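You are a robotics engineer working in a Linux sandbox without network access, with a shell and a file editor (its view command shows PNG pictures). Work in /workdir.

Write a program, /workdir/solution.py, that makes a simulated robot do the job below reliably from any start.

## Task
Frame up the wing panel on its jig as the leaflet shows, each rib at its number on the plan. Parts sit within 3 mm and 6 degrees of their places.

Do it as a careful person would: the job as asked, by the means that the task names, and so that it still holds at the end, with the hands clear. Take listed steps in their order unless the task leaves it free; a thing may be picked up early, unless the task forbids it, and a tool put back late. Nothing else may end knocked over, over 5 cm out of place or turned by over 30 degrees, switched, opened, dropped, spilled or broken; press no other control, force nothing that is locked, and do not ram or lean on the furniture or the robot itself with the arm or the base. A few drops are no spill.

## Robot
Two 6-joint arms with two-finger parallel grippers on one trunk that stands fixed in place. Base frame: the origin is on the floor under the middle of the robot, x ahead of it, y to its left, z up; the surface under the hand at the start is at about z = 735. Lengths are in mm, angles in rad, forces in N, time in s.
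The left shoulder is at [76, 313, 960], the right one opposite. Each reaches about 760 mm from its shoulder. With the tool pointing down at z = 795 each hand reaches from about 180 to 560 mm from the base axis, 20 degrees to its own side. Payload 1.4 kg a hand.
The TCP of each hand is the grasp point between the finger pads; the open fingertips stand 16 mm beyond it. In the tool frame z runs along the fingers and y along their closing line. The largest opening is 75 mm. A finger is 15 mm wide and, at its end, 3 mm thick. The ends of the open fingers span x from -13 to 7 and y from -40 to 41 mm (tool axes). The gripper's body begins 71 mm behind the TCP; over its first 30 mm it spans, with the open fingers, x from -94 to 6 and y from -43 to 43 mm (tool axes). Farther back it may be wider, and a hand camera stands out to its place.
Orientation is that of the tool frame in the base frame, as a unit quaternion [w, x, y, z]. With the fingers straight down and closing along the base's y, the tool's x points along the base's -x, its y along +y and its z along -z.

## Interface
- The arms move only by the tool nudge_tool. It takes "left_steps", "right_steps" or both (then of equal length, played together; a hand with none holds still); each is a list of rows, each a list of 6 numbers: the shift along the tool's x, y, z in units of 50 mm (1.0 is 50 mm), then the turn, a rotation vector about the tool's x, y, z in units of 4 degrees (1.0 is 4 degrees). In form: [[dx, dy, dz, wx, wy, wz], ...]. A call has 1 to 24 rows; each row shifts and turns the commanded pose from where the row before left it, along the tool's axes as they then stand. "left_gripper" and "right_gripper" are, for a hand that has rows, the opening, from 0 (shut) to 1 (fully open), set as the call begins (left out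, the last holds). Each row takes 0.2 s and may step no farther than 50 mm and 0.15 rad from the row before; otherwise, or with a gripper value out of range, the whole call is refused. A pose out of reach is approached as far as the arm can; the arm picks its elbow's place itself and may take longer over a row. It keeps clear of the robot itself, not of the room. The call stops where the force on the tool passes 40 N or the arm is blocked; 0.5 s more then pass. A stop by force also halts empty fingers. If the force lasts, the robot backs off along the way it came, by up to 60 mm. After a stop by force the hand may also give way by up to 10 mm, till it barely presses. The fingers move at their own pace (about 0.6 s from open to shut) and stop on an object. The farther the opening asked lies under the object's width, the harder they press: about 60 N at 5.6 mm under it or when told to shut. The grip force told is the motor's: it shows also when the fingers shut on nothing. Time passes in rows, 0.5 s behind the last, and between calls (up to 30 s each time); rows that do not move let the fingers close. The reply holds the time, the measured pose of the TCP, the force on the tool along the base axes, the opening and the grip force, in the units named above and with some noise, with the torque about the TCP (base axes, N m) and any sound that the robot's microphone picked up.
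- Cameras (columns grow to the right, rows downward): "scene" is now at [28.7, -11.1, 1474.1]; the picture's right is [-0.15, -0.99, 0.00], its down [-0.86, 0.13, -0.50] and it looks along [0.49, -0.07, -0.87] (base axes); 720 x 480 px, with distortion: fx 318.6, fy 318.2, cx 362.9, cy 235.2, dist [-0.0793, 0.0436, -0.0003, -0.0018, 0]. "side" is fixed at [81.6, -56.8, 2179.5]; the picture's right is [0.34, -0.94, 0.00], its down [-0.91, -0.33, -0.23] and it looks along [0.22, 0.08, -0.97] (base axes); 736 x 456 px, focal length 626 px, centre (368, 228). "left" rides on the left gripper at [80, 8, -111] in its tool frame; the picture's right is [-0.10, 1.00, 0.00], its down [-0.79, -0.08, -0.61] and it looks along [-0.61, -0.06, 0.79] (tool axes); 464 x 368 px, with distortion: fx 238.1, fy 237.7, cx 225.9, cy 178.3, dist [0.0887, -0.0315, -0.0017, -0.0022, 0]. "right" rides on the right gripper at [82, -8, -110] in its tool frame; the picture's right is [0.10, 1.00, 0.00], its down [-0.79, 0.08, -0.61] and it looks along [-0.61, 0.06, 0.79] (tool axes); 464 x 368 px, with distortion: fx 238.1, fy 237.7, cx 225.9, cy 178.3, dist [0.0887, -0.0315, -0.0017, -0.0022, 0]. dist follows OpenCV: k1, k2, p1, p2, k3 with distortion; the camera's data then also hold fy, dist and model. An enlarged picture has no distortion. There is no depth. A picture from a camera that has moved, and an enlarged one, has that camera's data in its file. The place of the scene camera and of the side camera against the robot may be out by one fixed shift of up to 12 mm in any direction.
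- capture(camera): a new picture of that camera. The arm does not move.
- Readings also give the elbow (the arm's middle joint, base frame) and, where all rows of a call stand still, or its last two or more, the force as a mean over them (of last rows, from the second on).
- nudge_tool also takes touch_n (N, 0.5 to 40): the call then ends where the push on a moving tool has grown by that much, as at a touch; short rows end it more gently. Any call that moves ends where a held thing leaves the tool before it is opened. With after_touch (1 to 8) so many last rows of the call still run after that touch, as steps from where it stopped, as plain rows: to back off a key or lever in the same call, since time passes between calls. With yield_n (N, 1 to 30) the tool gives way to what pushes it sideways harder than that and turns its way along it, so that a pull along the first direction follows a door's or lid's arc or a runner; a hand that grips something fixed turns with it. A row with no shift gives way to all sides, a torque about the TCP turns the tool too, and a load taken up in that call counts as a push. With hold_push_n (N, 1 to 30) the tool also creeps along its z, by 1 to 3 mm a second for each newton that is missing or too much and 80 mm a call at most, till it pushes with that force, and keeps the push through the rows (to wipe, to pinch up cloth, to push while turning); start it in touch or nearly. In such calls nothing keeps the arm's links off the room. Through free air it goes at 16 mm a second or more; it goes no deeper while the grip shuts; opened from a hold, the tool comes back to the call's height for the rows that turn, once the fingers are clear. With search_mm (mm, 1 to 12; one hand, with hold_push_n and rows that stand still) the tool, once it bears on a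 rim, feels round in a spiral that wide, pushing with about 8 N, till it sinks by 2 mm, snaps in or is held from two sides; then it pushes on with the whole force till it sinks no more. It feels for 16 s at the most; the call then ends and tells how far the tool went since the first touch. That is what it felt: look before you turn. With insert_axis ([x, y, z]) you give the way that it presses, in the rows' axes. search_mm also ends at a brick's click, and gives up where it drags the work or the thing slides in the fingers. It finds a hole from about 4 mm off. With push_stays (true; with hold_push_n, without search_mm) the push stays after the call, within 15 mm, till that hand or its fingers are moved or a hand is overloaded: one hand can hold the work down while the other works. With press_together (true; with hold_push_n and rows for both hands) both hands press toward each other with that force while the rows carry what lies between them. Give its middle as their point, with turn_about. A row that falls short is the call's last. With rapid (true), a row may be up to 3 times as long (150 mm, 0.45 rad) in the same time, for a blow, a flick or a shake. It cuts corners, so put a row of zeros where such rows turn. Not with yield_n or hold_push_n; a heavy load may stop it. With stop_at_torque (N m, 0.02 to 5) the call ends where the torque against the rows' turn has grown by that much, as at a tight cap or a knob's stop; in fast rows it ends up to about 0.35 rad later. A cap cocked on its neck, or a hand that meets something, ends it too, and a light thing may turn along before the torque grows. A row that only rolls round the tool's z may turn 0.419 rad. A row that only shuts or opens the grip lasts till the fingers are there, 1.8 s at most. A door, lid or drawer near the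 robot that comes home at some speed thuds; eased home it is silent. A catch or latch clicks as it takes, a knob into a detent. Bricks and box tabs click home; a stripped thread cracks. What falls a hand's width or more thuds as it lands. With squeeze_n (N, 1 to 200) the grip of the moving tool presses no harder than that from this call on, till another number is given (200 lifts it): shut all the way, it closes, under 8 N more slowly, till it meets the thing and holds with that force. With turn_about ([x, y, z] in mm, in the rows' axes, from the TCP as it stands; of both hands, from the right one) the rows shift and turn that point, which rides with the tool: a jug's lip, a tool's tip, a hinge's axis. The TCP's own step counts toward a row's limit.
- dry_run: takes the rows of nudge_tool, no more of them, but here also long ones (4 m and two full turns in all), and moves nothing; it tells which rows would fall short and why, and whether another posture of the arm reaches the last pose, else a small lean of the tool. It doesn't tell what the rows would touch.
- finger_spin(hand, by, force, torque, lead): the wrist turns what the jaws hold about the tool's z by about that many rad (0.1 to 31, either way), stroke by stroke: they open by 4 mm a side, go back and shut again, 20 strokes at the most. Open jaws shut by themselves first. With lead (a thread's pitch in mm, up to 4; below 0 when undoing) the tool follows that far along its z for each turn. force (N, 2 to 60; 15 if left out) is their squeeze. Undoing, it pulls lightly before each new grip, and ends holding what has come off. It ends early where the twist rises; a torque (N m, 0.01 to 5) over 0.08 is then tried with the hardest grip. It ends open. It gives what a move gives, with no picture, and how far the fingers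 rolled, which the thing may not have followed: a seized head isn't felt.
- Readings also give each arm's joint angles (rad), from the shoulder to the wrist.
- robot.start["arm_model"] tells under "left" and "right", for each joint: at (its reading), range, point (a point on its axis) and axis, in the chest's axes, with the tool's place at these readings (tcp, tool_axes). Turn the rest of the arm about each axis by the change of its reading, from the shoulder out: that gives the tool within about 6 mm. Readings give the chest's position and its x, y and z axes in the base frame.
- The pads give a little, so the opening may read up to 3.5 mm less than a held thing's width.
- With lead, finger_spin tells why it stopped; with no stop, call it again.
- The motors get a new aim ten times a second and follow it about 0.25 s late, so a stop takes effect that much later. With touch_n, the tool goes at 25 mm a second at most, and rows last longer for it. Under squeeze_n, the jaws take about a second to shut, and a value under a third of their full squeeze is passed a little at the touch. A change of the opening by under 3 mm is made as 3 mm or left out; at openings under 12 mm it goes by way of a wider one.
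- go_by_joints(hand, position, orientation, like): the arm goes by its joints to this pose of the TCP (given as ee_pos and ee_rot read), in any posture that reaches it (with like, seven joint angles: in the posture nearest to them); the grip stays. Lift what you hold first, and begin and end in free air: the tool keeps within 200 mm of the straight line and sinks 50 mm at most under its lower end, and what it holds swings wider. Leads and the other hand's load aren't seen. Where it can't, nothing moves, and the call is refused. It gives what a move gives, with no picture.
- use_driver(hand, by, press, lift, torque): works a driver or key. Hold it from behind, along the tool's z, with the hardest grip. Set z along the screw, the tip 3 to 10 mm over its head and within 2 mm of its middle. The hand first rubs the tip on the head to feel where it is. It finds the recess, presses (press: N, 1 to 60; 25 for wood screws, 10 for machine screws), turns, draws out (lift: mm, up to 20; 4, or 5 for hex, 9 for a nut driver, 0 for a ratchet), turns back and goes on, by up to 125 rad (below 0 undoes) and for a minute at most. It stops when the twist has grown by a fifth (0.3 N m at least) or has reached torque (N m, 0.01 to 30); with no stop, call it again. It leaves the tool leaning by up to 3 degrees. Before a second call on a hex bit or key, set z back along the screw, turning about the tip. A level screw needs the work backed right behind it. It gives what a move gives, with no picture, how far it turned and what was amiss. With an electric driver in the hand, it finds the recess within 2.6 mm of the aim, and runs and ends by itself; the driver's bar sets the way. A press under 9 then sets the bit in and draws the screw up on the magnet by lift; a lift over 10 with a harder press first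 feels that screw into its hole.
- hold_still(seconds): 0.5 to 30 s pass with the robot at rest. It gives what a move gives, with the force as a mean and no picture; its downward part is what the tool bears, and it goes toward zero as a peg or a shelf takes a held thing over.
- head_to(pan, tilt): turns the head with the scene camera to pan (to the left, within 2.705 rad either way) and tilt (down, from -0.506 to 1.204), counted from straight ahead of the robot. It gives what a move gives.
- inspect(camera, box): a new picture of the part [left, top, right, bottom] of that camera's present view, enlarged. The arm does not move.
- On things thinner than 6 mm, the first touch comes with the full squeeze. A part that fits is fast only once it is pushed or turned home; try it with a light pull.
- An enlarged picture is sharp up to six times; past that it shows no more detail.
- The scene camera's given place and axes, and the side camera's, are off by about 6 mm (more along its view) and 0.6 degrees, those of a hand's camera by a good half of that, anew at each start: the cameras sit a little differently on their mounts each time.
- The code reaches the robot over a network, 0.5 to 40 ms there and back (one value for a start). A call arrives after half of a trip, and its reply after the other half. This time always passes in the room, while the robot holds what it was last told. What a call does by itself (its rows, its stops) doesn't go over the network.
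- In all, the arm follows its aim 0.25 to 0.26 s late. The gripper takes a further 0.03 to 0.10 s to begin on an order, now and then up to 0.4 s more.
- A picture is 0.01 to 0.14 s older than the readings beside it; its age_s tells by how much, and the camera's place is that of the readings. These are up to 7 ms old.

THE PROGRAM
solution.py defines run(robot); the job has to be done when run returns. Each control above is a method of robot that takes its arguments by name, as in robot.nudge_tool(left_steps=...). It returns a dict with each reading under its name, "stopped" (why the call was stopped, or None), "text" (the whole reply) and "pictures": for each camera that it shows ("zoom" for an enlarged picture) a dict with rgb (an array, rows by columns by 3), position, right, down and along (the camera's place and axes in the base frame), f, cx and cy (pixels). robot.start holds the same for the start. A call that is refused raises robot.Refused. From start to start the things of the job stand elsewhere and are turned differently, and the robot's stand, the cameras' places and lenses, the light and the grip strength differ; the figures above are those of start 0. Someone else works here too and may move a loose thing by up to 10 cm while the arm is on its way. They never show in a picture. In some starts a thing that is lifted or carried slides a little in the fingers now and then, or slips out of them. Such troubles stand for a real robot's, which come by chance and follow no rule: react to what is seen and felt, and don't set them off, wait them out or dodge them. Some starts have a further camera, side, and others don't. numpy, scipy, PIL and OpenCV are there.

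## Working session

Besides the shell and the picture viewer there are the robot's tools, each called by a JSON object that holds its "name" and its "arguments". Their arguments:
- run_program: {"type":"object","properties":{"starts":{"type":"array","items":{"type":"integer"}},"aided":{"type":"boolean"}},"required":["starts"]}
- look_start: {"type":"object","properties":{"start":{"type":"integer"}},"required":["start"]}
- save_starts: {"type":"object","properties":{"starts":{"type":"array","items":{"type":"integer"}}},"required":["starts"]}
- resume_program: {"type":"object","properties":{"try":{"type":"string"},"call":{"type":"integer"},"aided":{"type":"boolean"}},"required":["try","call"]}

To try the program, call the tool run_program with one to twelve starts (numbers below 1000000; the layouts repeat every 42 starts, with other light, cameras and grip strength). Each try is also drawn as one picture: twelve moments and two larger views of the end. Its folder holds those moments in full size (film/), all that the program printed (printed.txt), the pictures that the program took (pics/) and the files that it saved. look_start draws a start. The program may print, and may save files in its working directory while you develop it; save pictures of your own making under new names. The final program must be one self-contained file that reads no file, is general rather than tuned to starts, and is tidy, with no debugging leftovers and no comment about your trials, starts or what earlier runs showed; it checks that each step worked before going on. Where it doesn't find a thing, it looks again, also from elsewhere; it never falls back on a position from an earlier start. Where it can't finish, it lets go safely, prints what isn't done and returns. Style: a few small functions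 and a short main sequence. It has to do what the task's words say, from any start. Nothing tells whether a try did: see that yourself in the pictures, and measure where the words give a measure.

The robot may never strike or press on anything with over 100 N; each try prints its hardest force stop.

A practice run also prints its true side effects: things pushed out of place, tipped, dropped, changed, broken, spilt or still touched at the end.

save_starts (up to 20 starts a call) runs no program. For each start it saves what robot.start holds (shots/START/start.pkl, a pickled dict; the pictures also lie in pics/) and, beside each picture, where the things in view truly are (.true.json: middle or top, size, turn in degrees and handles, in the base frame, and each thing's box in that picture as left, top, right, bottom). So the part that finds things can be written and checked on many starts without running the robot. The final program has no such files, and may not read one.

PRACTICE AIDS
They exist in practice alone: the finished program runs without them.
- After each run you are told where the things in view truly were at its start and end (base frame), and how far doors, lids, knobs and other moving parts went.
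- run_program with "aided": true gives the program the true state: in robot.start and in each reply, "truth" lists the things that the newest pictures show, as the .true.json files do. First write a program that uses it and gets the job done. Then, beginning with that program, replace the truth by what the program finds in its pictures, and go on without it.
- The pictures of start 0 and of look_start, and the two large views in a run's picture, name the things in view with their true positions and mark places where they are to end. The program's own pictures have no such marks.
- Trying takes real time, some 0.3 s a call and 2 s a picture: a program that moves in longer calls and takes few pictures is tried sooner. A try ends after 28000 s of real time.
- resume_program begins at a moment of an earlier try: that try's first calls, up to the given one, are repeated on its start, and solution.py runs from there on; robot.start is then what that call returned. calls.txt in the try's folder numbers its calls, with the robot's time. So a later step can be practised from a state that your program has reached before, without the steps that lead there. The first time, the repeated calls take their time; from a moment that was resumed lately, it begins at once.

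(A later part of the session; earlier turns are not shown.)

```bash
cd /workdir; wc -l src/*; cat src/a_geo.py src/b_shapes.py
```

```text
      0 src/__pycache__
     50 src/a_geo.py
    177 src/b_shapes.py
    266 src/c_vision.py
    239 src/d_arm.py
    235 src/e_bench.py
    200 src/f_job.py
   1167 total
import copy
import itertools

import cv2
import numpy as np
from numpy.linalg import inv, norm
from scipy.ndimage import gaussian_filter1d
from scipy.optimize import least_squares, linear_sum_assignment
from scipy.spatial.transform import Rotation

from devlog import note, deg, checkpoint, resume, spy  #DEV
# ---------------------------------------------------------------- geometry (mm, rad)

DEG = np.pi / 180
X, Y, Z = np.eye(3)


def frame(shift=(0, 0, 0), turn=(0, 0, 0)):
    """A pose from a position and a rotation vector."""
    pose = np.eye(4)
    pose[:3, :3] = cv2.Rodrigues(np.array(turn, float))[0]
    pose[:3, 3] = shift
    return pose


def twist(pose):
    """Position and rotation vector of a pose."""
    return np.r_[pose[:3, 3], Rotation.from_matrix(pose[:3, :3]).as_rotvec()]


def from_axes(position, axes):
    pose = frame(position)
    u, _, v = np.linalg.svd(np.transpose(axes))
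    pose[:3, :3] = u @ v
    return pose


def carry(pose, points):
    return np.asarray(points, float) @ pose[:3, :3].T + pose[:3, 3]


def gap(a, b):
    """Shift and turn that lead from pose a to pose b, along the outer axes."""
    return np.r_[b[:3, 3] - a[:3, 3], Rotation.from_matrix(b[:3, :3] @ a[:3, :3].T).as_rotvec()]


def unit(v):
    return v / (norm(v, axis=-1, keepdims=True) + 1e-12)


from a_geo import *
# ---------------------------------------------------------------- shapes of the kit

# How a surface looks: its log brightness, log red/blue and log green/red.
MAT, PAPER, WOOD = (-0.6, 0, 0.5), (0, 0, 0), (0, 0.6, 0)
ORANGE, STEEL, UNKNOWN = (-0.4, 1.0, -0.3), (-0.7, 0, 0), (np.nan,) * 3


class Shape:
    """Flat faces, with points along their edges and along any printed lines."""

    def __init__(self):
        self.faces, self.normals = [], np.zeros((0, 3))
        self.looks, self.patch = np.zeros((0, 3)), np.zeros(0, int)
        self.edges, self.lines, self.corners = np.zeros((0, 8)), np.zeros((0, 6)), np.zeros((0, 3))

    @staticmethod
    def along(a, b):
        count = int(np.ceil(1.3 * norm(b - a) ** 0.7))
        steps = (np.arange(count)[:, None] + 1) / (count + 1)
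        return np.c_[a + steps * (b - a), np.tile(unit(b - a), (count, 1))]

    def line(self, a, b):
        self.lines = np.r_[self.lines, self.along(np.r_[a, 0.], np.r_[b, 0.])]

    def loft(self, rings, look, smooth=False):
        """Adds the solid whose cross-sections are these rings of points."""
        rings = np.array(rings, float)
        points, first = rings.reshape(-1, 3), len(self.faces)
        index = np.arange(len(points)).reshape(rings.shape[:2])
        loops = [index[0, ::-1], index[-1]]
        loops += [np.array([a[i - 1], a[i], b[i], b[i - 1]])
                  for a, b in zip(index, index[1:]) for i in range(len(a))]
        areas = np.array([np.cross(points[f], points[np.roll(f, -1)]).sum(0) for f in loops])
        normals = unit(areas) * np.sign(sum(a @ points[f[0]] for a, f in zip(areas, loops)))
        owner = {(a, b): first + k for k, f in enumerate(loops) for a, b in zip(f, np.roll(f, -1))}
        for (a, b), face in owner.items():
            if a < b:
                row = self.along(points[a], points[b])
                self.edges = np.r_[self.edges, np.c_[row, np.tile([face, owner[b, a]], (len(row), 1))]]
        self.faces += [points[f] for f in loops]
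        self.normals = np.r_[self.normals, normals]
        self.looks = np.r_[self.looks, np.tile(look, (len(loops), 1))]
        self.patch = np.r_[self.patch, first + np.arange(len(loops)) * (not smooth)]
        self.corners = np.r_[self.corners, points]
        return self

    def plate(self, outline, axis, low, high, look):
        """Adds an outline drawn out along one axis."""
        return self.loft([np.insert(np.array(outline, float), axis, w, 1) for w in (low, high)], look)

    def post(self, x, y, profile, look):
        turn = np.arange(12) * np.pi / 6
        return self.loft([np.c_[x + r * np.cos(turn), y + r * np.sin(turn), z + 0 * turn]
                          for r, z in profile], look, smooth=True)


def box(a0, a1, b0, b1, bevel=0.0):
    if not bevel:
        return [(a0, b0), (a1, b0), (a1, b1), (a0, b1)]
    return [(a0 + bevel, b0), (a1 - bevel, b0), (a1, b0 + bevel), (a1, b1 - bevel),
            (a1 - bevel, b1), (a0 + bevel, b1), (a0, b1 - bevel), (a0, b0 + bevel)]


def slot(at, width, mouth, floor, bevel):
    """Outline of a slot with a bevelled mouth, toward growing first coordinate."""
    lip = mouth + bevel * np.sign(floor - mouth)
    a, b = at - width / 2, at + width / 2
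    return [(a - bevel, mouth), (a, lip), (a, floor), (b, floor), (b, lip), (b + bevel, mouth)]


# The jig's frame: origin in the middle of the plan, x to the trailing edge, y to the root.
SPAR_X, MAT_Z, RAIL_Z = -34.5, -16.0, -4.0


def station(k):
    return 190 - 45.0 * k


def taper(y, root, tip):
    """What is root at the first rib and tip at the last one, at this y."""
    return root + (tip - root) * (station(0) - y) / 360


def leading(y):
    return taper(y, -84.58, -66.81)


def trailing(y):
    return taper(y, 69.28, 31.28)


def web_height(y):
    return taper(y, 18.7, 11.4)


def rib_height(k):
    return taper(station(k), 24.6, 17.4)


def jig_shape():
    jig = Shape().loft([np.insert(box(b - 107, 107 - b, b - 235, 235 - b), 2, z, 1)
                        for b, z in ((0, MAT_Z + 1.2), (0, -1.1), (1.1, -0.05))], WOOD)
    jig.plate(box(-103.45, 104.7, -230.05, 230.05), 2, -0.05, 0, PAPER)
    jig.plate(box(198.5, 209.6, 0, 12.35, 1), 0, -100.7, 97.8, ORANGE)
    jig.plate(box(74.5, 80.5, 0, 3, 1), 0, SPAR_X - 5.5, SPAR_X + 5.5, ORANGE)
    pins = [(17.7, station(k) + side, 10) for k in range(9) for side in (-4.3, 4.3)]
    pins += [(36.75, -188.6, 7), (-71.4, -188.6, 10), (-0.3, -192.05, 7.8), (-42.35, -192.05, 7.8)]
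    for y in (167.5, -147.5):
        for middle, half, height in ((SPAR_X, 4.4, 9), (leading(y) - 4.5, 6.85, 10), (trailing(y) + 11, 13.35, 7)):
            pins += [(middle - half, y, height), (middle + half, y, height)]
    for x, y, height in pins:
        jig.post(x, y, ((2, 0), (2, height - 3.6), (0.9, height)), STEEL)
    for y in map(station, range(9)):
        for side in (-2.49, 2.49):
            jig.line((leading(y), y + side), (trailing(y), y + side))
    for x in (lambda y: SPAR_X - 2.92, lambda y: SPAR_X + 2.92, leading, lambda y: leading(y) - 9.06,
              trailing, lambda y: trailing(y) + 21.97):
        jig.line((x(190), 190), (x(-175), -175))
    return jig


def rib_shape(k):
    """Origin at the foot of its slot, x to the tail."""
    nose, chord, depth = taper(station(k), np.array([-49.05, 151.86, 9.45]), np.array([-31.3, 96.09, 5.6]))
    tail, height = nose + chord, rib_height(k)
    top = [(nose + x * chord, z * height) for x, z in ((0, 0.71), (0.05, 0.83), (0.17, 0.98), (0.55, 0.91), (0.8, 0.64))]
    top[3:3] = slot(0, 6.5, height, height - 5.9, 1)
    foot = [(nose, 1), (nose + 1, 0)] + slot(0, 4.6, 0, depth, 1.25) + [(tail - 1, 0), (tail, 1)]
    return Shape().plate(top + [(tail, 6.65)] + foot[::-1], 1, -2, 2, WOOD)


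def web_shape():
    """Origin at the middle of its foot, x to the tip."""
    top = [(-188, web_height(198))]
    for y in map(station, range(9)):
        top += slot(10 - y, 4.6, web_height(y), web_height(y) / 2 - 0.35, 1.25)
    foot = [(-188, 0)] + slot(-67.5, 6.6, 0, 3.4, 1) + [(188, 0)]
    return Shape().plate(top + [(188, web_height(-178))] + foot[::-1], 1, -2, 2, WOOD)


def strip_shape(half_length, half_width, sweep, *heights):
    """A wedge along x with ends cut askew, from the heights of its two sides at the root and at the tip."""
    return Shape().loft([[(x + y * sweep, y, z) for y, z in np.c_[np.array([-1, 1, 1, -1]) * half_width, (0, 0, rear, front)]]
                         for x, (front, rear) in zip((-half_length, half_length), heights)], WOOD)


def tip_shape():
    """Origin at the middle of the foot of its flat side, x along that side to the trailing edge, y to the root."""
    turn = np.linspace(0, np.pi, 11)
    outline = [(46.2, 0), *zip(46.2 * np.cos(turn), -13 - 34 * np.sin(turn)), (-46.2, 0)]
    outline += slot(-16.45, 7, 0, -6.2, 0)[1:-1] + slot(35.65, 7, 0, -6.2, 0)[1:-1]
    tip = Shape().plate(outline, 2, 0, 12, WOOD)
    for x in (-24.4, 17.6):
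        tip.post(x, -19, ((2.6, 12), (2.6, 12.05)), (-1.2, 0.6, 0))
    return tip


def fingertip_shape(width):
    """The very ends of the fingers, in the tool's frame."""
    tips = Shape()
    for side in (-1, 1):
        tips.loft([np.insert(box(back, 6.6, side * (width / 2 + 0.1), side * (width / 2 + thick)), 2, z, 1)
                   for back, thick, z in ((-3.75, 3.0, 16), (-18.2, 5.8, 0))], (-2, 0, 0))
    tips.edges = tips.edges[tips.edges[:, 2] > 1]
    return tips


def hand_shape(width):
    """Generous outlines of the fingers and the gripper's body, in the tool's frame."""
    hand = Shape().plate(box(-96, 10, -46, 46), 2, -190, -62, UNKNOWN)
    for side in (-1, 1):
        hand.loft([np.insert(box(back, 8.5, side * (width / 2 - 0.5), side * (width / 2 + thick)), 2, z, 1)
                   for back, thick, z in ((-7, 5, 18), (-32, 12, -12), (-96, 34, -62))], UNKNOWN)
    return hand

wc: src/__pycache__: Is a directory
```

```bash
cd /workdir; cat src/c_vision.py
```

```text
from b_shapes import *
# ---------------------------------------------------------------- fitting shapes to pictures

LINE = 3
RANDOM = np.random.default_rng(0)


def camera_pose(picture):
    return from_axes(picture["position"], [picture[k] for k in ("right", "down", "along")])


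def enlarged(robot, camera, pose, points):
    """A new picture, from the camera at this pose, that just takes in these points (or everything)."""
    points = np.array([[-9, -9, 1], [9, 9, 1.]]) if points is None else carry(inv(pose), points)
    told = robot.start["pictures"][camera]
    size = np.array(told["rgb"].shape[1::-1])
    uv = np.clip(points[:, :2] / np.maximum(points[:, 2:], 1) * told["f"] + (told["cx"], told["cy"]), 0, size)
    half = size / 2 * np.clip((np.ptp(uv, axis=0) / size).max(), 0.2, 1)
    middle = np.clip((uv.min(0) + uv.max(0)) / 2, half, size - half)
    area = np.clip(np.r_[middle - half, middle + half], 0, np.r_[size, size])
    return robot.inspect(camera=camera, box=area.tolist())["pictures"]["zoom"]


def padded(points, margin):
    """The points, each moved by the margin along every axis, either way."""
    return (np.reshape(points, (-1, 1, 3)) + margin * np.r_[np.eye(3), -np.eye(3)]).reshape(-1, 3)


class View:
    """An undistorted picture and the pose of its camera."""

    def __init__(self, picture, pose):
        self.rgb, self.pose = picture["rgb"].astype(np.float32), pose
        self.f, self.centre = picture["f"], np.array([picture["cx"], picture["cy"]]) - 0.5
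        self.size = np.array(self.rgb.shape[1::-1])

    def project(self, points):
        p = carry(inv(self.pose), points)
        return p[..., :2] / np.maximum(p[..., 2:], 1) * self.f + self.centre

    def on_plane(self, uv, height):
        """The points at this height that are seen at these pixels."""
        rays = np.insert((uv - self.centre) / self.f, 2, 1, -1) @ self.pose[:3, :3].T
        return self.pose[:3, 3] + rays * (height - self.pose[2, 3]) / rays[..., 2:]

    def around(self, points, margin):
        """The part of this view around these points."""
        uv, part = self.project(points), copy.copy(self)
        low = np.clip(uv.min(0) - margin, 0, self.size - 16).astype(int)
        high = np.clip(uv.max(0) + margin, low + 16, self.size).astype(int)
        part.rgb, part.centre, part.size = self.rgb[low[1]:high[1], low[0]:high[0]], self.centre - low, high - low
        return part

    def inside(self, uv, margin):
        return ((uv > margin) & (uv < self.size - 1 - margin)).all(-1)

    def motion(self, points, pivot):
        """How the points move in the picture with each shift and turn about the pivot."""
        axes = pivot[:3, :3].T
        moves = np.concatenate([np.broadcast_to(axes, (len(points), 3, 3)),
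                                np.cross(axes, (points - pivot[:3, 3])[:, None])], 1)
        return (self.project(points[:, None] + 1e-4 * moves) - self.project(points)[:, None]) * 1e4


def tones(rgb):
    r, g, b = np.moveaxis(np.log(np.maximum(rgb, 0) + 10), -1, 0)
    return np.stack([(r + g) / 2, r - b, g - r], -1)


def clip_near(face):
    if face[:, 2].min() > 15:
        return face
    kept = []
    for a, b in zip(np.roll(face, 1, 0), face):
        if (a[2] > 15) != (b[2] > 15):
            kept.append(a + (b - a) * (15 - a[2]) / (b[2] - a[2]))
        if b[2] > 15:
            kept.append(b)
    return np.array(kept)


def render(view, things):
    """The number of the face seen at each pixel, counted through all things; -1 where there is none."""
    seen, nearness = np.full(view.size[::-1], -1), np.zeros(view.size[::-1], np.float32)
    u, v = (((np.arange(n) - c) / view.f).astype(np.float32) for n, c in zip(view.size, view.centre))
    first = 0
    for shape, pose in things:
        local = inv(view.pose) @ pose
        points = carry(local, np.concatenate(shape.faces))
        starts = np.cumsum([0] + [len(f) for f in shape.faces])
        normals = shape.normals @ local[:3, :3].T
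        reach = (normals * points[starts[:-1]]).sum(1)
        beyond = np.c_[points[:, :2] < points[:, 2:] * (u[0], v[0]), points[:, :2] > points[:, 2:] * (u[-1], v[-1])]
        for k in np.flatnonzero((reach < -1e-3) & ~np.logical_and.reduceat(beyond, starts[:-1]).any(1)):
            face = clip_near(points[starts[k]:starts[k + 1]])
            if len(face) < 3:
                continue
            uv = face[:, :2] / face[:, 2:] * view.f + view.centre
            (u0, v0), (u1, v1) = np.maximum(uv.min(0), 0).astype(int), np.minimum(uv.max(0) + 2, view.size).astype(int)
            if u0 < u1 and v0 < v1:
                mask = cv2.fillPoly(np.zeros((v1 - v0, u1 - u0), np.uint8),
                                    [np.round((uv - (u0, v0)) * 16).astype(np.int32)], 1, shift=4)
                a, b, c = (normals[k] / reach[k]).astype(np.float32)
                near = a * u[u0:u1] + (b * v[v0:v1, None] + c)
                front = (mask > 0) & (near > nearness[v0:v1, u0:u1])
                nearness[v0:v1, u0:u1][front], seen[v0:v1, u0:u1][front] = near[front], first + k
        first += len(shape.faces)
    return seen


def features(view, things, others):
    """Visible edge and line points of the things, as rows of: point, picture normal, tone, weight."""
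    seen = render(view, things + others)
    starts = np.cumsum([0] + [len(shape.faces) for shape, _ in things + others])
    patch = np.concatenate([s.patch + k for (s, _), k in zip(things + others, starts)] + [[-1]])
    normals = np.concatenate([s.normals @ pose[:3, :3].T for s, pose in things + others] + [[Z]])
    looks = np.concatenate([s.looks for s, _ in things + others] + [[UNKNOWN]])
    looks[:, 0] += 0.9 * (np.maximum(normals[:, 2], 0) - 1)
    rows = [np.zeros((0, 7))]
    for (shape, pose), first in zip(things, starts):
        for marks in (shape.edges, shape.lines):
            points = carry(pose, marks[:, :3])
            uv = view.project(points)
            across = unit(view.project(points + 0.1 * marks[:, 3:6] @ pose[:3, :3].T) - uv)[:, ::-1] * (1, -1)
            keep = view.inside(uv, 6) & ((points - view.pose[:3, 3]) @ view.pose[:3, 2] > 20)
            marks, points, uv, across = marks[keep], points[keep], uv[keep], across[keep]
            at = np.round(uv[:, None] + across[:, None] * np.array([-3.5, -1.6, 1.6, 3.5])[:, None]).astype(int)
            beside = seen[at[..., 1], at[..., 0]]
            if marks.shape[1] == 6:
                tone, weight = np.full(len(uv), LINE), 2.0 * (np.abs(looks[beside] - PAPER) < 0.05).all((1, 2))
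            else:
                own = marks[:, 6:].astype(int) + first
                facing = (normals[own] * (view.pose[:3, 3] - points)[:, None]).sum(2) > 0
                shown = (patch[beside[:, 1:3], None] == patch[own][:, None]).any(1) & facing
                bare = (beside >= first) & (beside < first + len(shape.faces))
                outline = (facing.sum(1) == 1) & (shown.any(1) | (bare[:, 1] != bare[:, 2]))
                crease = shown.all(1) & (patch[own[:, 0]] != patch[own[:, 1]])
                step = np.nan_to_num(looks[beside[:, 2]] - looks[beside[:, 1]]) * (0.4, 1, 0.9)
                tone = np.abs(step).argmax(1)
                step = step[np.arange(len(tone)), tone]
                clean = (np.abs(looks[beside[:, ::2]] - looks[beside[:, 1::2]]) < 0.25).all((1, 2))
                weight = (outline | crease) * (np.abs(step) > 0.15) * np.where(clean, 1, 0.2)
                across = across * np.sign(step)[:, None]
            rows.append(np.c_[points, across, tone, weight][weight > 0])
    return np.concatenate(rows)


def candidates(view, rows, reach):
    """For each feature the offsets along its normal where the picture has such an edge, and their weights."""
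    uv, across, tone = view.project(rows[:, :3]), rows[:, 3:5], rows[:, 5].astype(int)
    steps = np.arange(-reach - 4, reach + 4.1, 0.5)
    profile = 0
    for slide in (-2.25, -0.75, 0.75, 2.25):
        at = (uv + slide * across[:, ::-1] * (1, -1))[:, None] + steps[:, None] * across[:, None]
        profile += cv2.remap(view.rgb, at.astype(np.float32), None, cv2.INTER_CUBIC, None, cv2.BORDER_REPLICATE) / 4
    toned = tones(gaussian_filter1d(profile, 1.2, 1))
    rise = (toned[:, 10:-2] - toned[:, 2:-10])[np.arange(len(uv)), :, tone % LINE]
    sharp = norm(gaussian_filter1d(profile, 1.6, 1, order=1), axis=2)[:, 6:-6]
    left, middle, right = toned[:, :-12, 0], toned[:, 6:-6, 0], toned[:, 12:, 0]
    line = (tone == LINE)[:, None]
    peak = np.where(line, (left + right) / 2 - middle, sharp)
    strength = np.where(line, (np.minimum(left, right) - middle - 0.008) / 0.05, np.minimum(rise / 0.15, sharp / 2.5) - 0.2)
    a, b, c = peak[:, :-2], peak[:, 1:-1], peak[:, 2:]
    top = (b > a) & (b >= c)
    offset = steps[7:-7] + 0.25 * (a - c) / np.where(top, a - 2 * b + c, 1e9)
    weight = np.clip(strength[:, 1:-1], 0, 1) * top
    weight *= np.sqrt(np.abs(b) / (np.abs(b * (weight > 0)).max(1, keepdims=True) + 1e-9))
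    best = np.argsort(-weight, 1)[:, :3]
    return np.take_along_axis(offset, best, 1), np.take_along_axis(weight, best, 1)


def edge_maps(view, kinds):
    """Half-size maps of how much each place looks like a feature of a kind (tone and one of 16 directions)."""
    toned = tones(cv2.GaussianBlur(view.rgb, (0, 0), 0.9))
    slopes = [cv2.resize(cv2.Sobel(toned, -1, *d), None, fx=0.5, fy=0.5, interpolation=cv2.INTER_AREA) for d in ((1, 0), (0, 1))]
    light, maps = np.ascontiguousarray(toned[..., 0]), []
    for tone, turn in (divmod(kind, 16) for kind in kinds):
        c, s = np.cos(turn * np.pi / 8), np.sin(turn * np.pi / 8)
        if tone == LINE:
            sides = [np.roll(light, (round(k * s), round(k * c)), (0, 1)) for k in (-3, 3)]
            strength = cv2.resize(np.maximum(np.minimum(*sides) - light, 0), slopes[0].shape[1::-1], interpolation=cv2.INTER_AREA) / 0.04
        else:
            du, dv = slopes[0][..., tone], slopes[1][..., tone]
            strength = (c * du + s * dv - 1.2 * np.abs(s * du - c * dv)) / (0.6, 0.35, 0.3)[tone]
        maps.append(np.clip(strength - 0.2, 0, 1).astype(np.float32))
    return maps


def search(views, found, pivot, spread):
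    """The likeliest shift and turn about the pivot, in units of the spread, from coarse to fine."""
    flow = np.concatenate([v.motion(r[:, :3], pivot) for v, r in zip(views, found)]) * spread[:, None]
    rows = np.concatenate(found)
    slope = np.einsum("nkj,nj->nk", flow, rows[:, 3:5])
    lever = ((slope @ inv(slope.T @ slope / len(rows) + 4 * np.eye(6))) * slope).sum(1) * np.sqrt(rows[:, 6]) + 1e-9
    chosen = np.searchsorted(np.cumsum(lever), (np.arange(300) + 0.5) / 300 * lever.sum())
    flow, rows = flow[chosen], rows[chosen]
    source = np.repeat(np.arange(len(views)), [len(r) for r in found])[chosen]
    kind = rows[:, 5].astype(int) * 16 + np.round(np.arctan2(rows[:, 4], rows[:, 3]) * 8 / np.pi).astype(int) % 16
    pairs, layer = np.unique(np.c_[source, kind], axis=0, return_inverse=True)
    maps = sum((edge_maps(v, pairs[pairs[:, 0] == k, 1]) for k, v in enumerate(views)), [])
    uv = np.concatenate([v.project(r[:, :3]) for v, r in zip(views, found)])[chosen]
    metric = np.einsum("nkj,nlj->kl", flow, flow) / len(flow)
    height, width = np.max([m.shape for m in maps], 0) + 2
    blur, best, scatter = max(np.sqrt(np.trace(metric)) / 5, 1.5), np.zeros((1, 6)), np.eye(6) * 1.3
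    while blur > 1.2:
        stack = np.zeros((len(maps), height, width), np.float32)
        for k, m in enumerate(maps):
            soft = cv2.GaussianBlur(m, (0, 0), blur / 2)
            soft = (soft - 0.6 * cv2.blur(soft, (int(3 * blur) | 1,) * 2)) * blur
            stack[k, 1:m.shape[0] + 1, 1:m.shape[1] + 1] = np.minimum(soft, 1)
        for count in (4000, 1500):
            trial = np.r_[best, best[RANDOM.integers(len(best), size=count)] + RANDOM.normal(size=(count, 6)) @ scatter.T]
            at = [np.clip((uv[:, j] + trial @ flow[..., j].T) / 2 + 1.25, 0, n - 1).astype(int) for j, n in enumerate((width, height))]
            score = stack[layer.ravel(), at[1], at[0]].mean(1) - 0.002 * (trial ** 2).sum(1)
            best = trial[np.argsort(-score)[:25]]
            scatter = np.linalg.cholesky(inv(2 * np.eye(6) + metric / (0.6 * blur) ** 2))
        blur /= 1.8
    return best[0]


class Fit:
    """Moves things about a pivot, within a spread along its axes, till their edges lie on the pictures'.

    move: the change of their poses. support: the share of their edges that was found.
    doubt: what is left of the spread.
    """

    def __init__(self, views, things, others, pivot, spread, wide=True):
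        self.args = [(v.rgb.astype(np.uint8), v.pose.copy(), v.f, v.centre) for v in views], things, others, pivot, spread  #DEV
        spread = np.array(spread, float) * (1, 1, 1, DEG, DEG, DEG)
        self.move, self.support, self.doubt, self.count = np.eye(4), 0.0, spread, 0
        state, corners = np.zeros(6), np.concatenate([carry(pose, shape.corners) for shape, pose in things])
        views = [v.around(padded(corners, 3 * spread[:3].max()), 30) for v in views]
        views = [v for v in views if v.size.min() > 20]
        for reach in (None,) * wide + (6, 3):
            here = pivot @ frame(*(state * spread).reshape(2, 3))
            found = [features(v, [(s, self.move @ p) for s, p in things], others) for v in views]
            used = [(v, r) for v, r in zip(views, found) if len(r) > 3]
            if sum(len(r) for _, r in used) < 15:
                self.support = 0.0
                return
            if reach:
                state = self.refine(used, here, spread, state, reach)
            else:
                state = search(*zip(*used), here, spread)
            self.move = pivot @ frame(*(state * spread).reshape(2, 3)) @ inv(pivot)

    def refine(self, used, pivot, spread, start, reach):
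        rows = np.concatenate([r for _, r in used])
        slope = np.concatenate([np.einsum("nkj,nj->nk", v.motion(r[:, :3], pivot), r[:, 3:5]) for v, r in used]) * spread
        offset, strength = (np.concatenate(c) for c in zip(*(candidates(v, r, reach) for v, r in used)))
        step = np.zeros(6)
        for width in np.geomspace(reach / 2, reach / 4, 8):
            belief = strength * np.exp(-0.5 * ((offset - (slope @ step)[:, None]) / width) ** 2)
            belief /= belief.sum(1, keepdims=True) + 0.1
            weight = belief * rows[:, 6:]
            knowledge = slope.T @ (slope * weight.sum(1, keepdims=True)) + np.eye(6)
            step = np.linalg.solve(knowledge, slope.T @ (weight * offset).sum(1) - start)
        total = slope.T @ (slope * rows[:, 6:]) + np.eye(6)
        lever = ((slope @ inv(total)) * slope).sum(1) * rows[:, 6]
        self.support = lever @ belief.sum(1) / lever.sum()
        self.doubt, self.count = np.sqrt(np.diag(inv(knowledge))) * spread, int(belief.sum())
        self.used, self.belief, self.resid = used, belief.sum(1), (belief * (offset - (slope @ step)[:, None])).sum(1) / (belief.sum(1) + 1e-9)  #DEV
        return start + step
```

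```bash
cd /workdir; cat src/d_arm.py
```

```text
from c_vision import *
# ---------------------------------------------------------------- the arms

JOINTS = [0, 1, 3, 4, 5, 6]
FRICTION = np.array([6, 18, 12, 11, 12, 9]) * 1e-3   # how far each joint trails its command
JIG_TOP, FULL_OPENING = 763.0, 75.0
FINGERTIPS = np.array([1.5, 0, 16])
TRAVEL_Z = 85.0
DOWN = frame(turn=np.pi * Y)


class Trouble(Exception):
    """A step did not work."""


def tool_pose(position, yaw=0.0, pitch=0.0, roll=0.0):
    """Fingers down, the camera behind them when facing yaw; with pitch they point ahead, with roll to the right."""
    return frame(position, yaw * DEG * Z) @ frame(turn=-roll * DEG * X) @ frame(turn=-pitch * DEG * Y) @ DOWN


class Arm:
    """One arm. Poses are true ones in the jig's frame; q is what the joints read."""

    def __init__(self, robot, side):
        self.robot, self.side, self.sign = robot, side, 1 if side == "left" else -1
        model, chest = robot.start["arm_model"][side], np.array(robot.start["chest position"])
        self.at, self.range = (np.array(model[k])[JOINTS] for k in ("at", "range"))
        self.range = self.range + (0.05, -0.05)
        self.range[2, 0] = 0.5    # the elbow stays clear of its straight position
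        self.points, self.axes = np.array(model["point"])[JOINTS] + chest, unit(np.array(model["axis"])[JOINTS])
        self.home = from_axes(model["tcp"] + chest, model["tool_axes"])
        self.base, self.errors, self.local = np.eye(4), np.zeros(12), np.eye(4)
        self.held, self.grip = None, np.eye(4)
        self.way, self.ahead, self.runs = np.ones(6), FRICTION, 0
        self.read(robot.start)
        self.aim = self.q
        self.command = self.chain(self.q)[0]
        self.mount = inv(self.command) @ camera_pose(robot.start["pictures"][side])

    def read(self, reply):
        """Takes the joint readings, sharpened by the reading of the tool's pose."""
        told = frame(reply[self.side + "_ee_pos"], Rotation.from_quat(np.roll(reply[self.side + "_ee_rot"], -1)).as_rotvec())
        q, weight = np.array(reply[self.side + "_joint angles"])[JOINTS], np.repeat((0.01, 1), 3)
        pose, points, axes = self.chain(q)
        slope = np.c_[np.cross(axes, pose[:3, 3] - points), axes] * weight
        self.q = q + np.linalg.solve(slope @ slope.T + np.eye(6), slope @ (gap(pose, told) * weight))
        self.width, self.reply = reply[self.side + "_width"], reply

    def chain(self, q):
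        """The tool's pose as the robot reckons it, and the points and axes of the joints."""
        pose, points, axes = np.eye(4), np.zeros((6, 3)), np.zeros((6, 3))
        for j in range(6):
            points[j], axes[j] = carry(pose, self.points[j]), pose[:3, :3] @ self.axes[j]
            link = frame(turn=self.axes[j] * (q[j] - self.at[j]))
            link[:3, 3] = self.points[j] - link[:3, :3] @ self.points[j]
            pose = pose @ link
        return pose @ self.home, points, axes

    def true_angles(self, q, errors):
        """Each joint has an offset, and the shoulder and elbow sag with the arm's reach."""
        sag = np.array([0, np.sin(q[1]), np.sin(q[1] + q[2] - 0.24), 0, 0, 0])
        return q + errors[:6] + errors[6:] * sag

    def pose(self, q=None):
        return self.local @ self.base @ self.chain(self.true_angles(self.q if q is None else q, self.errors))[0]

    def solve(self, goal, q):
        """Joint readings for a pose, starting from q, and how far they miss it (mm)."""
        weight = np.array([1, 1, 1, 150, 150, 150])
        goal = inv(self.local @ self.base) @ goal
        last = np.inf
        for _ in range(60):
            pose, points, axes = self.chain(self.true_angles(q, self.errors))
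            miss = gap(pose, goal) * weight
            if norm(miss) < 0.01 or abs(last - norm(miss)) < 0.003 * norm(miss):
                break
            last = norm(miss)
            slope = np.c_[np.cross(axes, pose[:3, 3] - points), axes].T * weight[:, None]
            step = np.linalg.solve(slope.T @ slope + np.eye(6) * 5 * last, slope.T @ miss)
            q = np.clip(q + step / max(1, 2 * np.abs(step).max()), *self.range.T)
        return q, norm(miss)

    def reach(self, goal):
        """Joint readings for a pose, or None where it is out of reach."""
        x, y, _ = carry(inv(self.base), goal[:3, 3]) - self.points[0]
        if norm(carry(inv(self.base) @ goal, (-44, 0, -240))[:2] - self.points[0, :2]) > 590:
            return None
        roll = self.yaw(goal) - np.arctan2(y, x)
        q, miss = self.solve(goal, np.array([-self.sign * np.arctan2(y, x), 0.8, 1.4, 0.9, 1.57, self.sign * np.clip(roll, -2, 2)]))
        return q if miss < 0.2 else None

    def yaw(self, pose):
        """The turn of the tool about the vertical, on the branch that the wrist can reach."""
        turn = (pose @ DOWN)[:2, :2]
        x, y, _ = carry(inv(self.base), pose[:3, 3]) - self.points[0]
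        outward = np.arctan2(y, x)
        return outward + (np.arctan2(turn[1, 0] - turn[0, 1], np.trace(turn)) - outward + np.pi) % (2 * np.pi) - np.pi

    def send(self, path, opening=None, **options):
        """Commands these joint angles, row by row. Raises Trouble when the arm was stopped."""
        poses = []
        for q in path:
            before = poses[-1] if poses else self.command
            step = gap(before, self.chain(q)[0])
            count = int(max(norm(step[:3]) / 42, norm(step[3:]) / 0.13)) + 1
            poses += [self.chain(self.aim + (q - self.aim) * (k + 1) / count)[0] for k in range(count)]
            self.aim = q
        if opening is not None:
            options[self.side + "_gripper"] = float(np.clip(opening / FULL_OPENING, 0, 1))
        for first in range(0, len(poses), 24):
            rows = []
            for pose in poses[first:first + 24]:
                rows.append((twist(inv(self.command) @ pose) / ([50] * 3 + [4 * DEG] * 3)).tolist())
                self.command = pose
            self.read(self.robot.nudge_tool(**{self.side + "_steps": rows}, **options))
            if self.reply["stopped"] or "out of reach" in self.reply["text"]:
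                note('SHORT', [line for line in self.reply['text'].split('\n') if 'reach' in line or 'stop' in line].__repr__())  #DEV
                why = self.reply["stopped"] or "fell short"
                self.restart()
                raise Trouble(f"the {self.side} arm {why}")

    def restart(self):
        """After a move that was cut short, makes the place where the arm stands its command."""
        told = {key: self.reply[f"{self.side}_{name}"]
                for key, name in (("position", "ee_pos"), ("orientation", "ee_rot"), ("like", "joint angles"))}
        self.aim, self.command, self.runs = self.q, self.chain(self.q)[0], 0
        if not self.reply["stopped"]:
            self.read(self.robot.go_by_joints(hand=self.side, **told))

    def line(self, start, goal, q, step=30.0):
        """Joint readings along the straight way between two poses."""
        ends = []
        for pose in (start, goal):
            yaw = self.yaw(pose)
            ends.append(np.r_[twist(pose @ DOWN @ frame(turn=-yaw * Z)), yaw])
        change = ends[1] - ends[0]
        count, path = int(max(norm(change[:3]) / step, norm(change[3:]) / 0.11)) + 1, []
        for k in range(count):
            at = ends[0] + change * (k + 1) / count
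            q = self.solve(frame(at[:3], at[3:6]) @ frame(turn=at[6] * Z) @ DOWN, q)[0]
            path.append(q)
        return path

    def lead(self, path):
        """Commands that make the joints follow a path in spite of their friction."""
        commands, before, ahead = [], self.q, self.aim - self.q
        for q in path:
            ahead = np.clip(ahead + 8 * (q - before), -FRICTION, FRICTION)
            commands.append(q + ahead)
            before = q
        return commands

    def go(self, *goals, step=30.0, opening=None):
        """Moves in straight lines through the poses."""
        path, start = [self.q], self.pose()
        if norm(gap(start, goals[-1])[:3]) > 60:
            self.runs = 0
        for goal in goals:
            path += self.line(start, goal, path[-1], step)
            start = goal
        commands = self.lead(path[1:])
        self.send(commands + commands[-1:] * 2, opening)

    def travel(self, goal, opening=None):
        """Goes up, across and down to a pose."""
        start = self.pose()
        height = max(TRAVEL_Z, min(start[2, 3], goal[2, 3]))
        self.go(*(frame(max(height - p[2, 3], 0) * Z) @ p for p in (start, goal)), goal, opening=opening)

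    def park(self, out=460.0, up=240.0):
        """Goes aside, clear of the mat."""
        self.travel(self.base @ tool_pose((250, self.sign * out, JIG_TOP + up), self.sign * 20))
        self.local = np.eye(4)

    def settle(self, goal, tolerance=np.inf):
        """Comes to a nearby pose with a slow run-up from above, so that every joint stops on a known side of its play.

        The joints stick and slip, so it tries again till the fingertips, or the foot of what they hold, are close enough.
        """
        q, miss = self.solve(goal, self.q)
        if miss > 1:
            raise Trouble(f"the {self.side} arm cannot reach that pose")
        way = np.ones(6)
        way[1:4] = np.sign(self.solve(frame(-2 * Z) @ goal, q)[0] - q + 1e-9)[1:4]
        if not self.runs or (way != self.way).any():
            self.way, self.ahead, self.runs = way, way * FRICTION, 0
        points, weight = (carry(self.grip, self.held.foot), (1, 1, 0.3)) if self.held else ([FINGERTIPS], (0.7, 0.7, 1))
        for attempt in range(16):
            self.send([q + self.ahead - 3.6 * way * FRICTION * left for left in np.r_[1, 1, np.linspace(1, 0, 7), 0]])
            self.runs += 1
            self.ahead = np.clip(self.ahead + max(0.8 / self.runs, 0.25) * (q - self.q), -3 * FRICTION, 3 * FRICTION)
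            error = norm((carry(self.pose(), points) - carry(goal, points)) * weight, axis=1).max()
            if error < tolerance * (1 + attempt / 16):
                break
        note('      settle', attempt + 1, error, deg(gap(goal, self.pose())))  #DEV

    def lower(self, start, depth):
        """Goes straight down from the pose it has settled at."""
        ahead = self.aim - self.q
        path = self.line(start, frame(-depth * Z) @ start, self.q, step=2.5)
        self.send([q + ahead for q in path + path[-1:]])
        note('      lower', deg(gap(frame(-depth * Z) @ start, self.pose())), self.reply[self.side + '_contact_force'])  #DEV

    def fingers(self, opening):
        self.send([self.aim] * 4, opening)

    def look(self, points=None):
        """A view of these points from the hand's camera."""
        return View(enlarged(self.robot, self.side, self.pose() @ self.mount, points), self.pose() @ self.mount)

    def body(self):
        return hand_shape(self.width), self.pose()

    def find_fingertips(self, background):
        """Corrects the camera's place on the hand by where it sees the open fingertips."""
        tips = fingertip_shape(self.width)
        view = self.look(padded(carry(self.pose(), tips.corners), 12))
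        fit = Fit([view], [(tips, self.pose())], background, self.pose(), [4, 3, 4, 0.05, 0.05, 0.05])
        note('fingertips', fit.support, twist(inv(self.pose()) @ fit.move @ self.pose()), fit=fit)  #DEV
        if fit.support < 0.5:
            raise Trouble(f"the {self.side} fingertips are not seen")
        self.mount = inv(fit.move @ self.pose()) @ view.pose

    def calibrate(self, sightings, base, mount):
        """Fits the joints' errors, the base's place and the camera's turn to (q, camera pose) pairs."""
        self.local = np.eye(4)
        spread = np.r_[[0.06] * 6, [0.02] * 6, 8, 8, 4, 0.002, 0.002, 0.015, 0.008, 0.008, 0.008]

        def adopt(state):
            x = state * spread
            turn = frame(FINGERTIPS, x[18:]) @ frame(-FINGERTIPS)
            self.errors, self.base, self.mount = x[:12], frame(x[12:15], x[15:18]) @ base, turn @ mount
            misses = [gap(self.pose(q) @ self.mount, seen) * (1, 1, 1, 200, 200, 200) for q, seen in sightings]
            return np.r_[np.ravel(misses), state]

        left = adopt(least_squares(adopt, np.zeros(len(spread)), loss="soft_l1", f_scale=2.0).x)
        if len(sightings) > 5: note('calibrated', self.errors * 1000, left[-9:], '\n', left[:-21].reshape(-1, 6))  #DEV
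```

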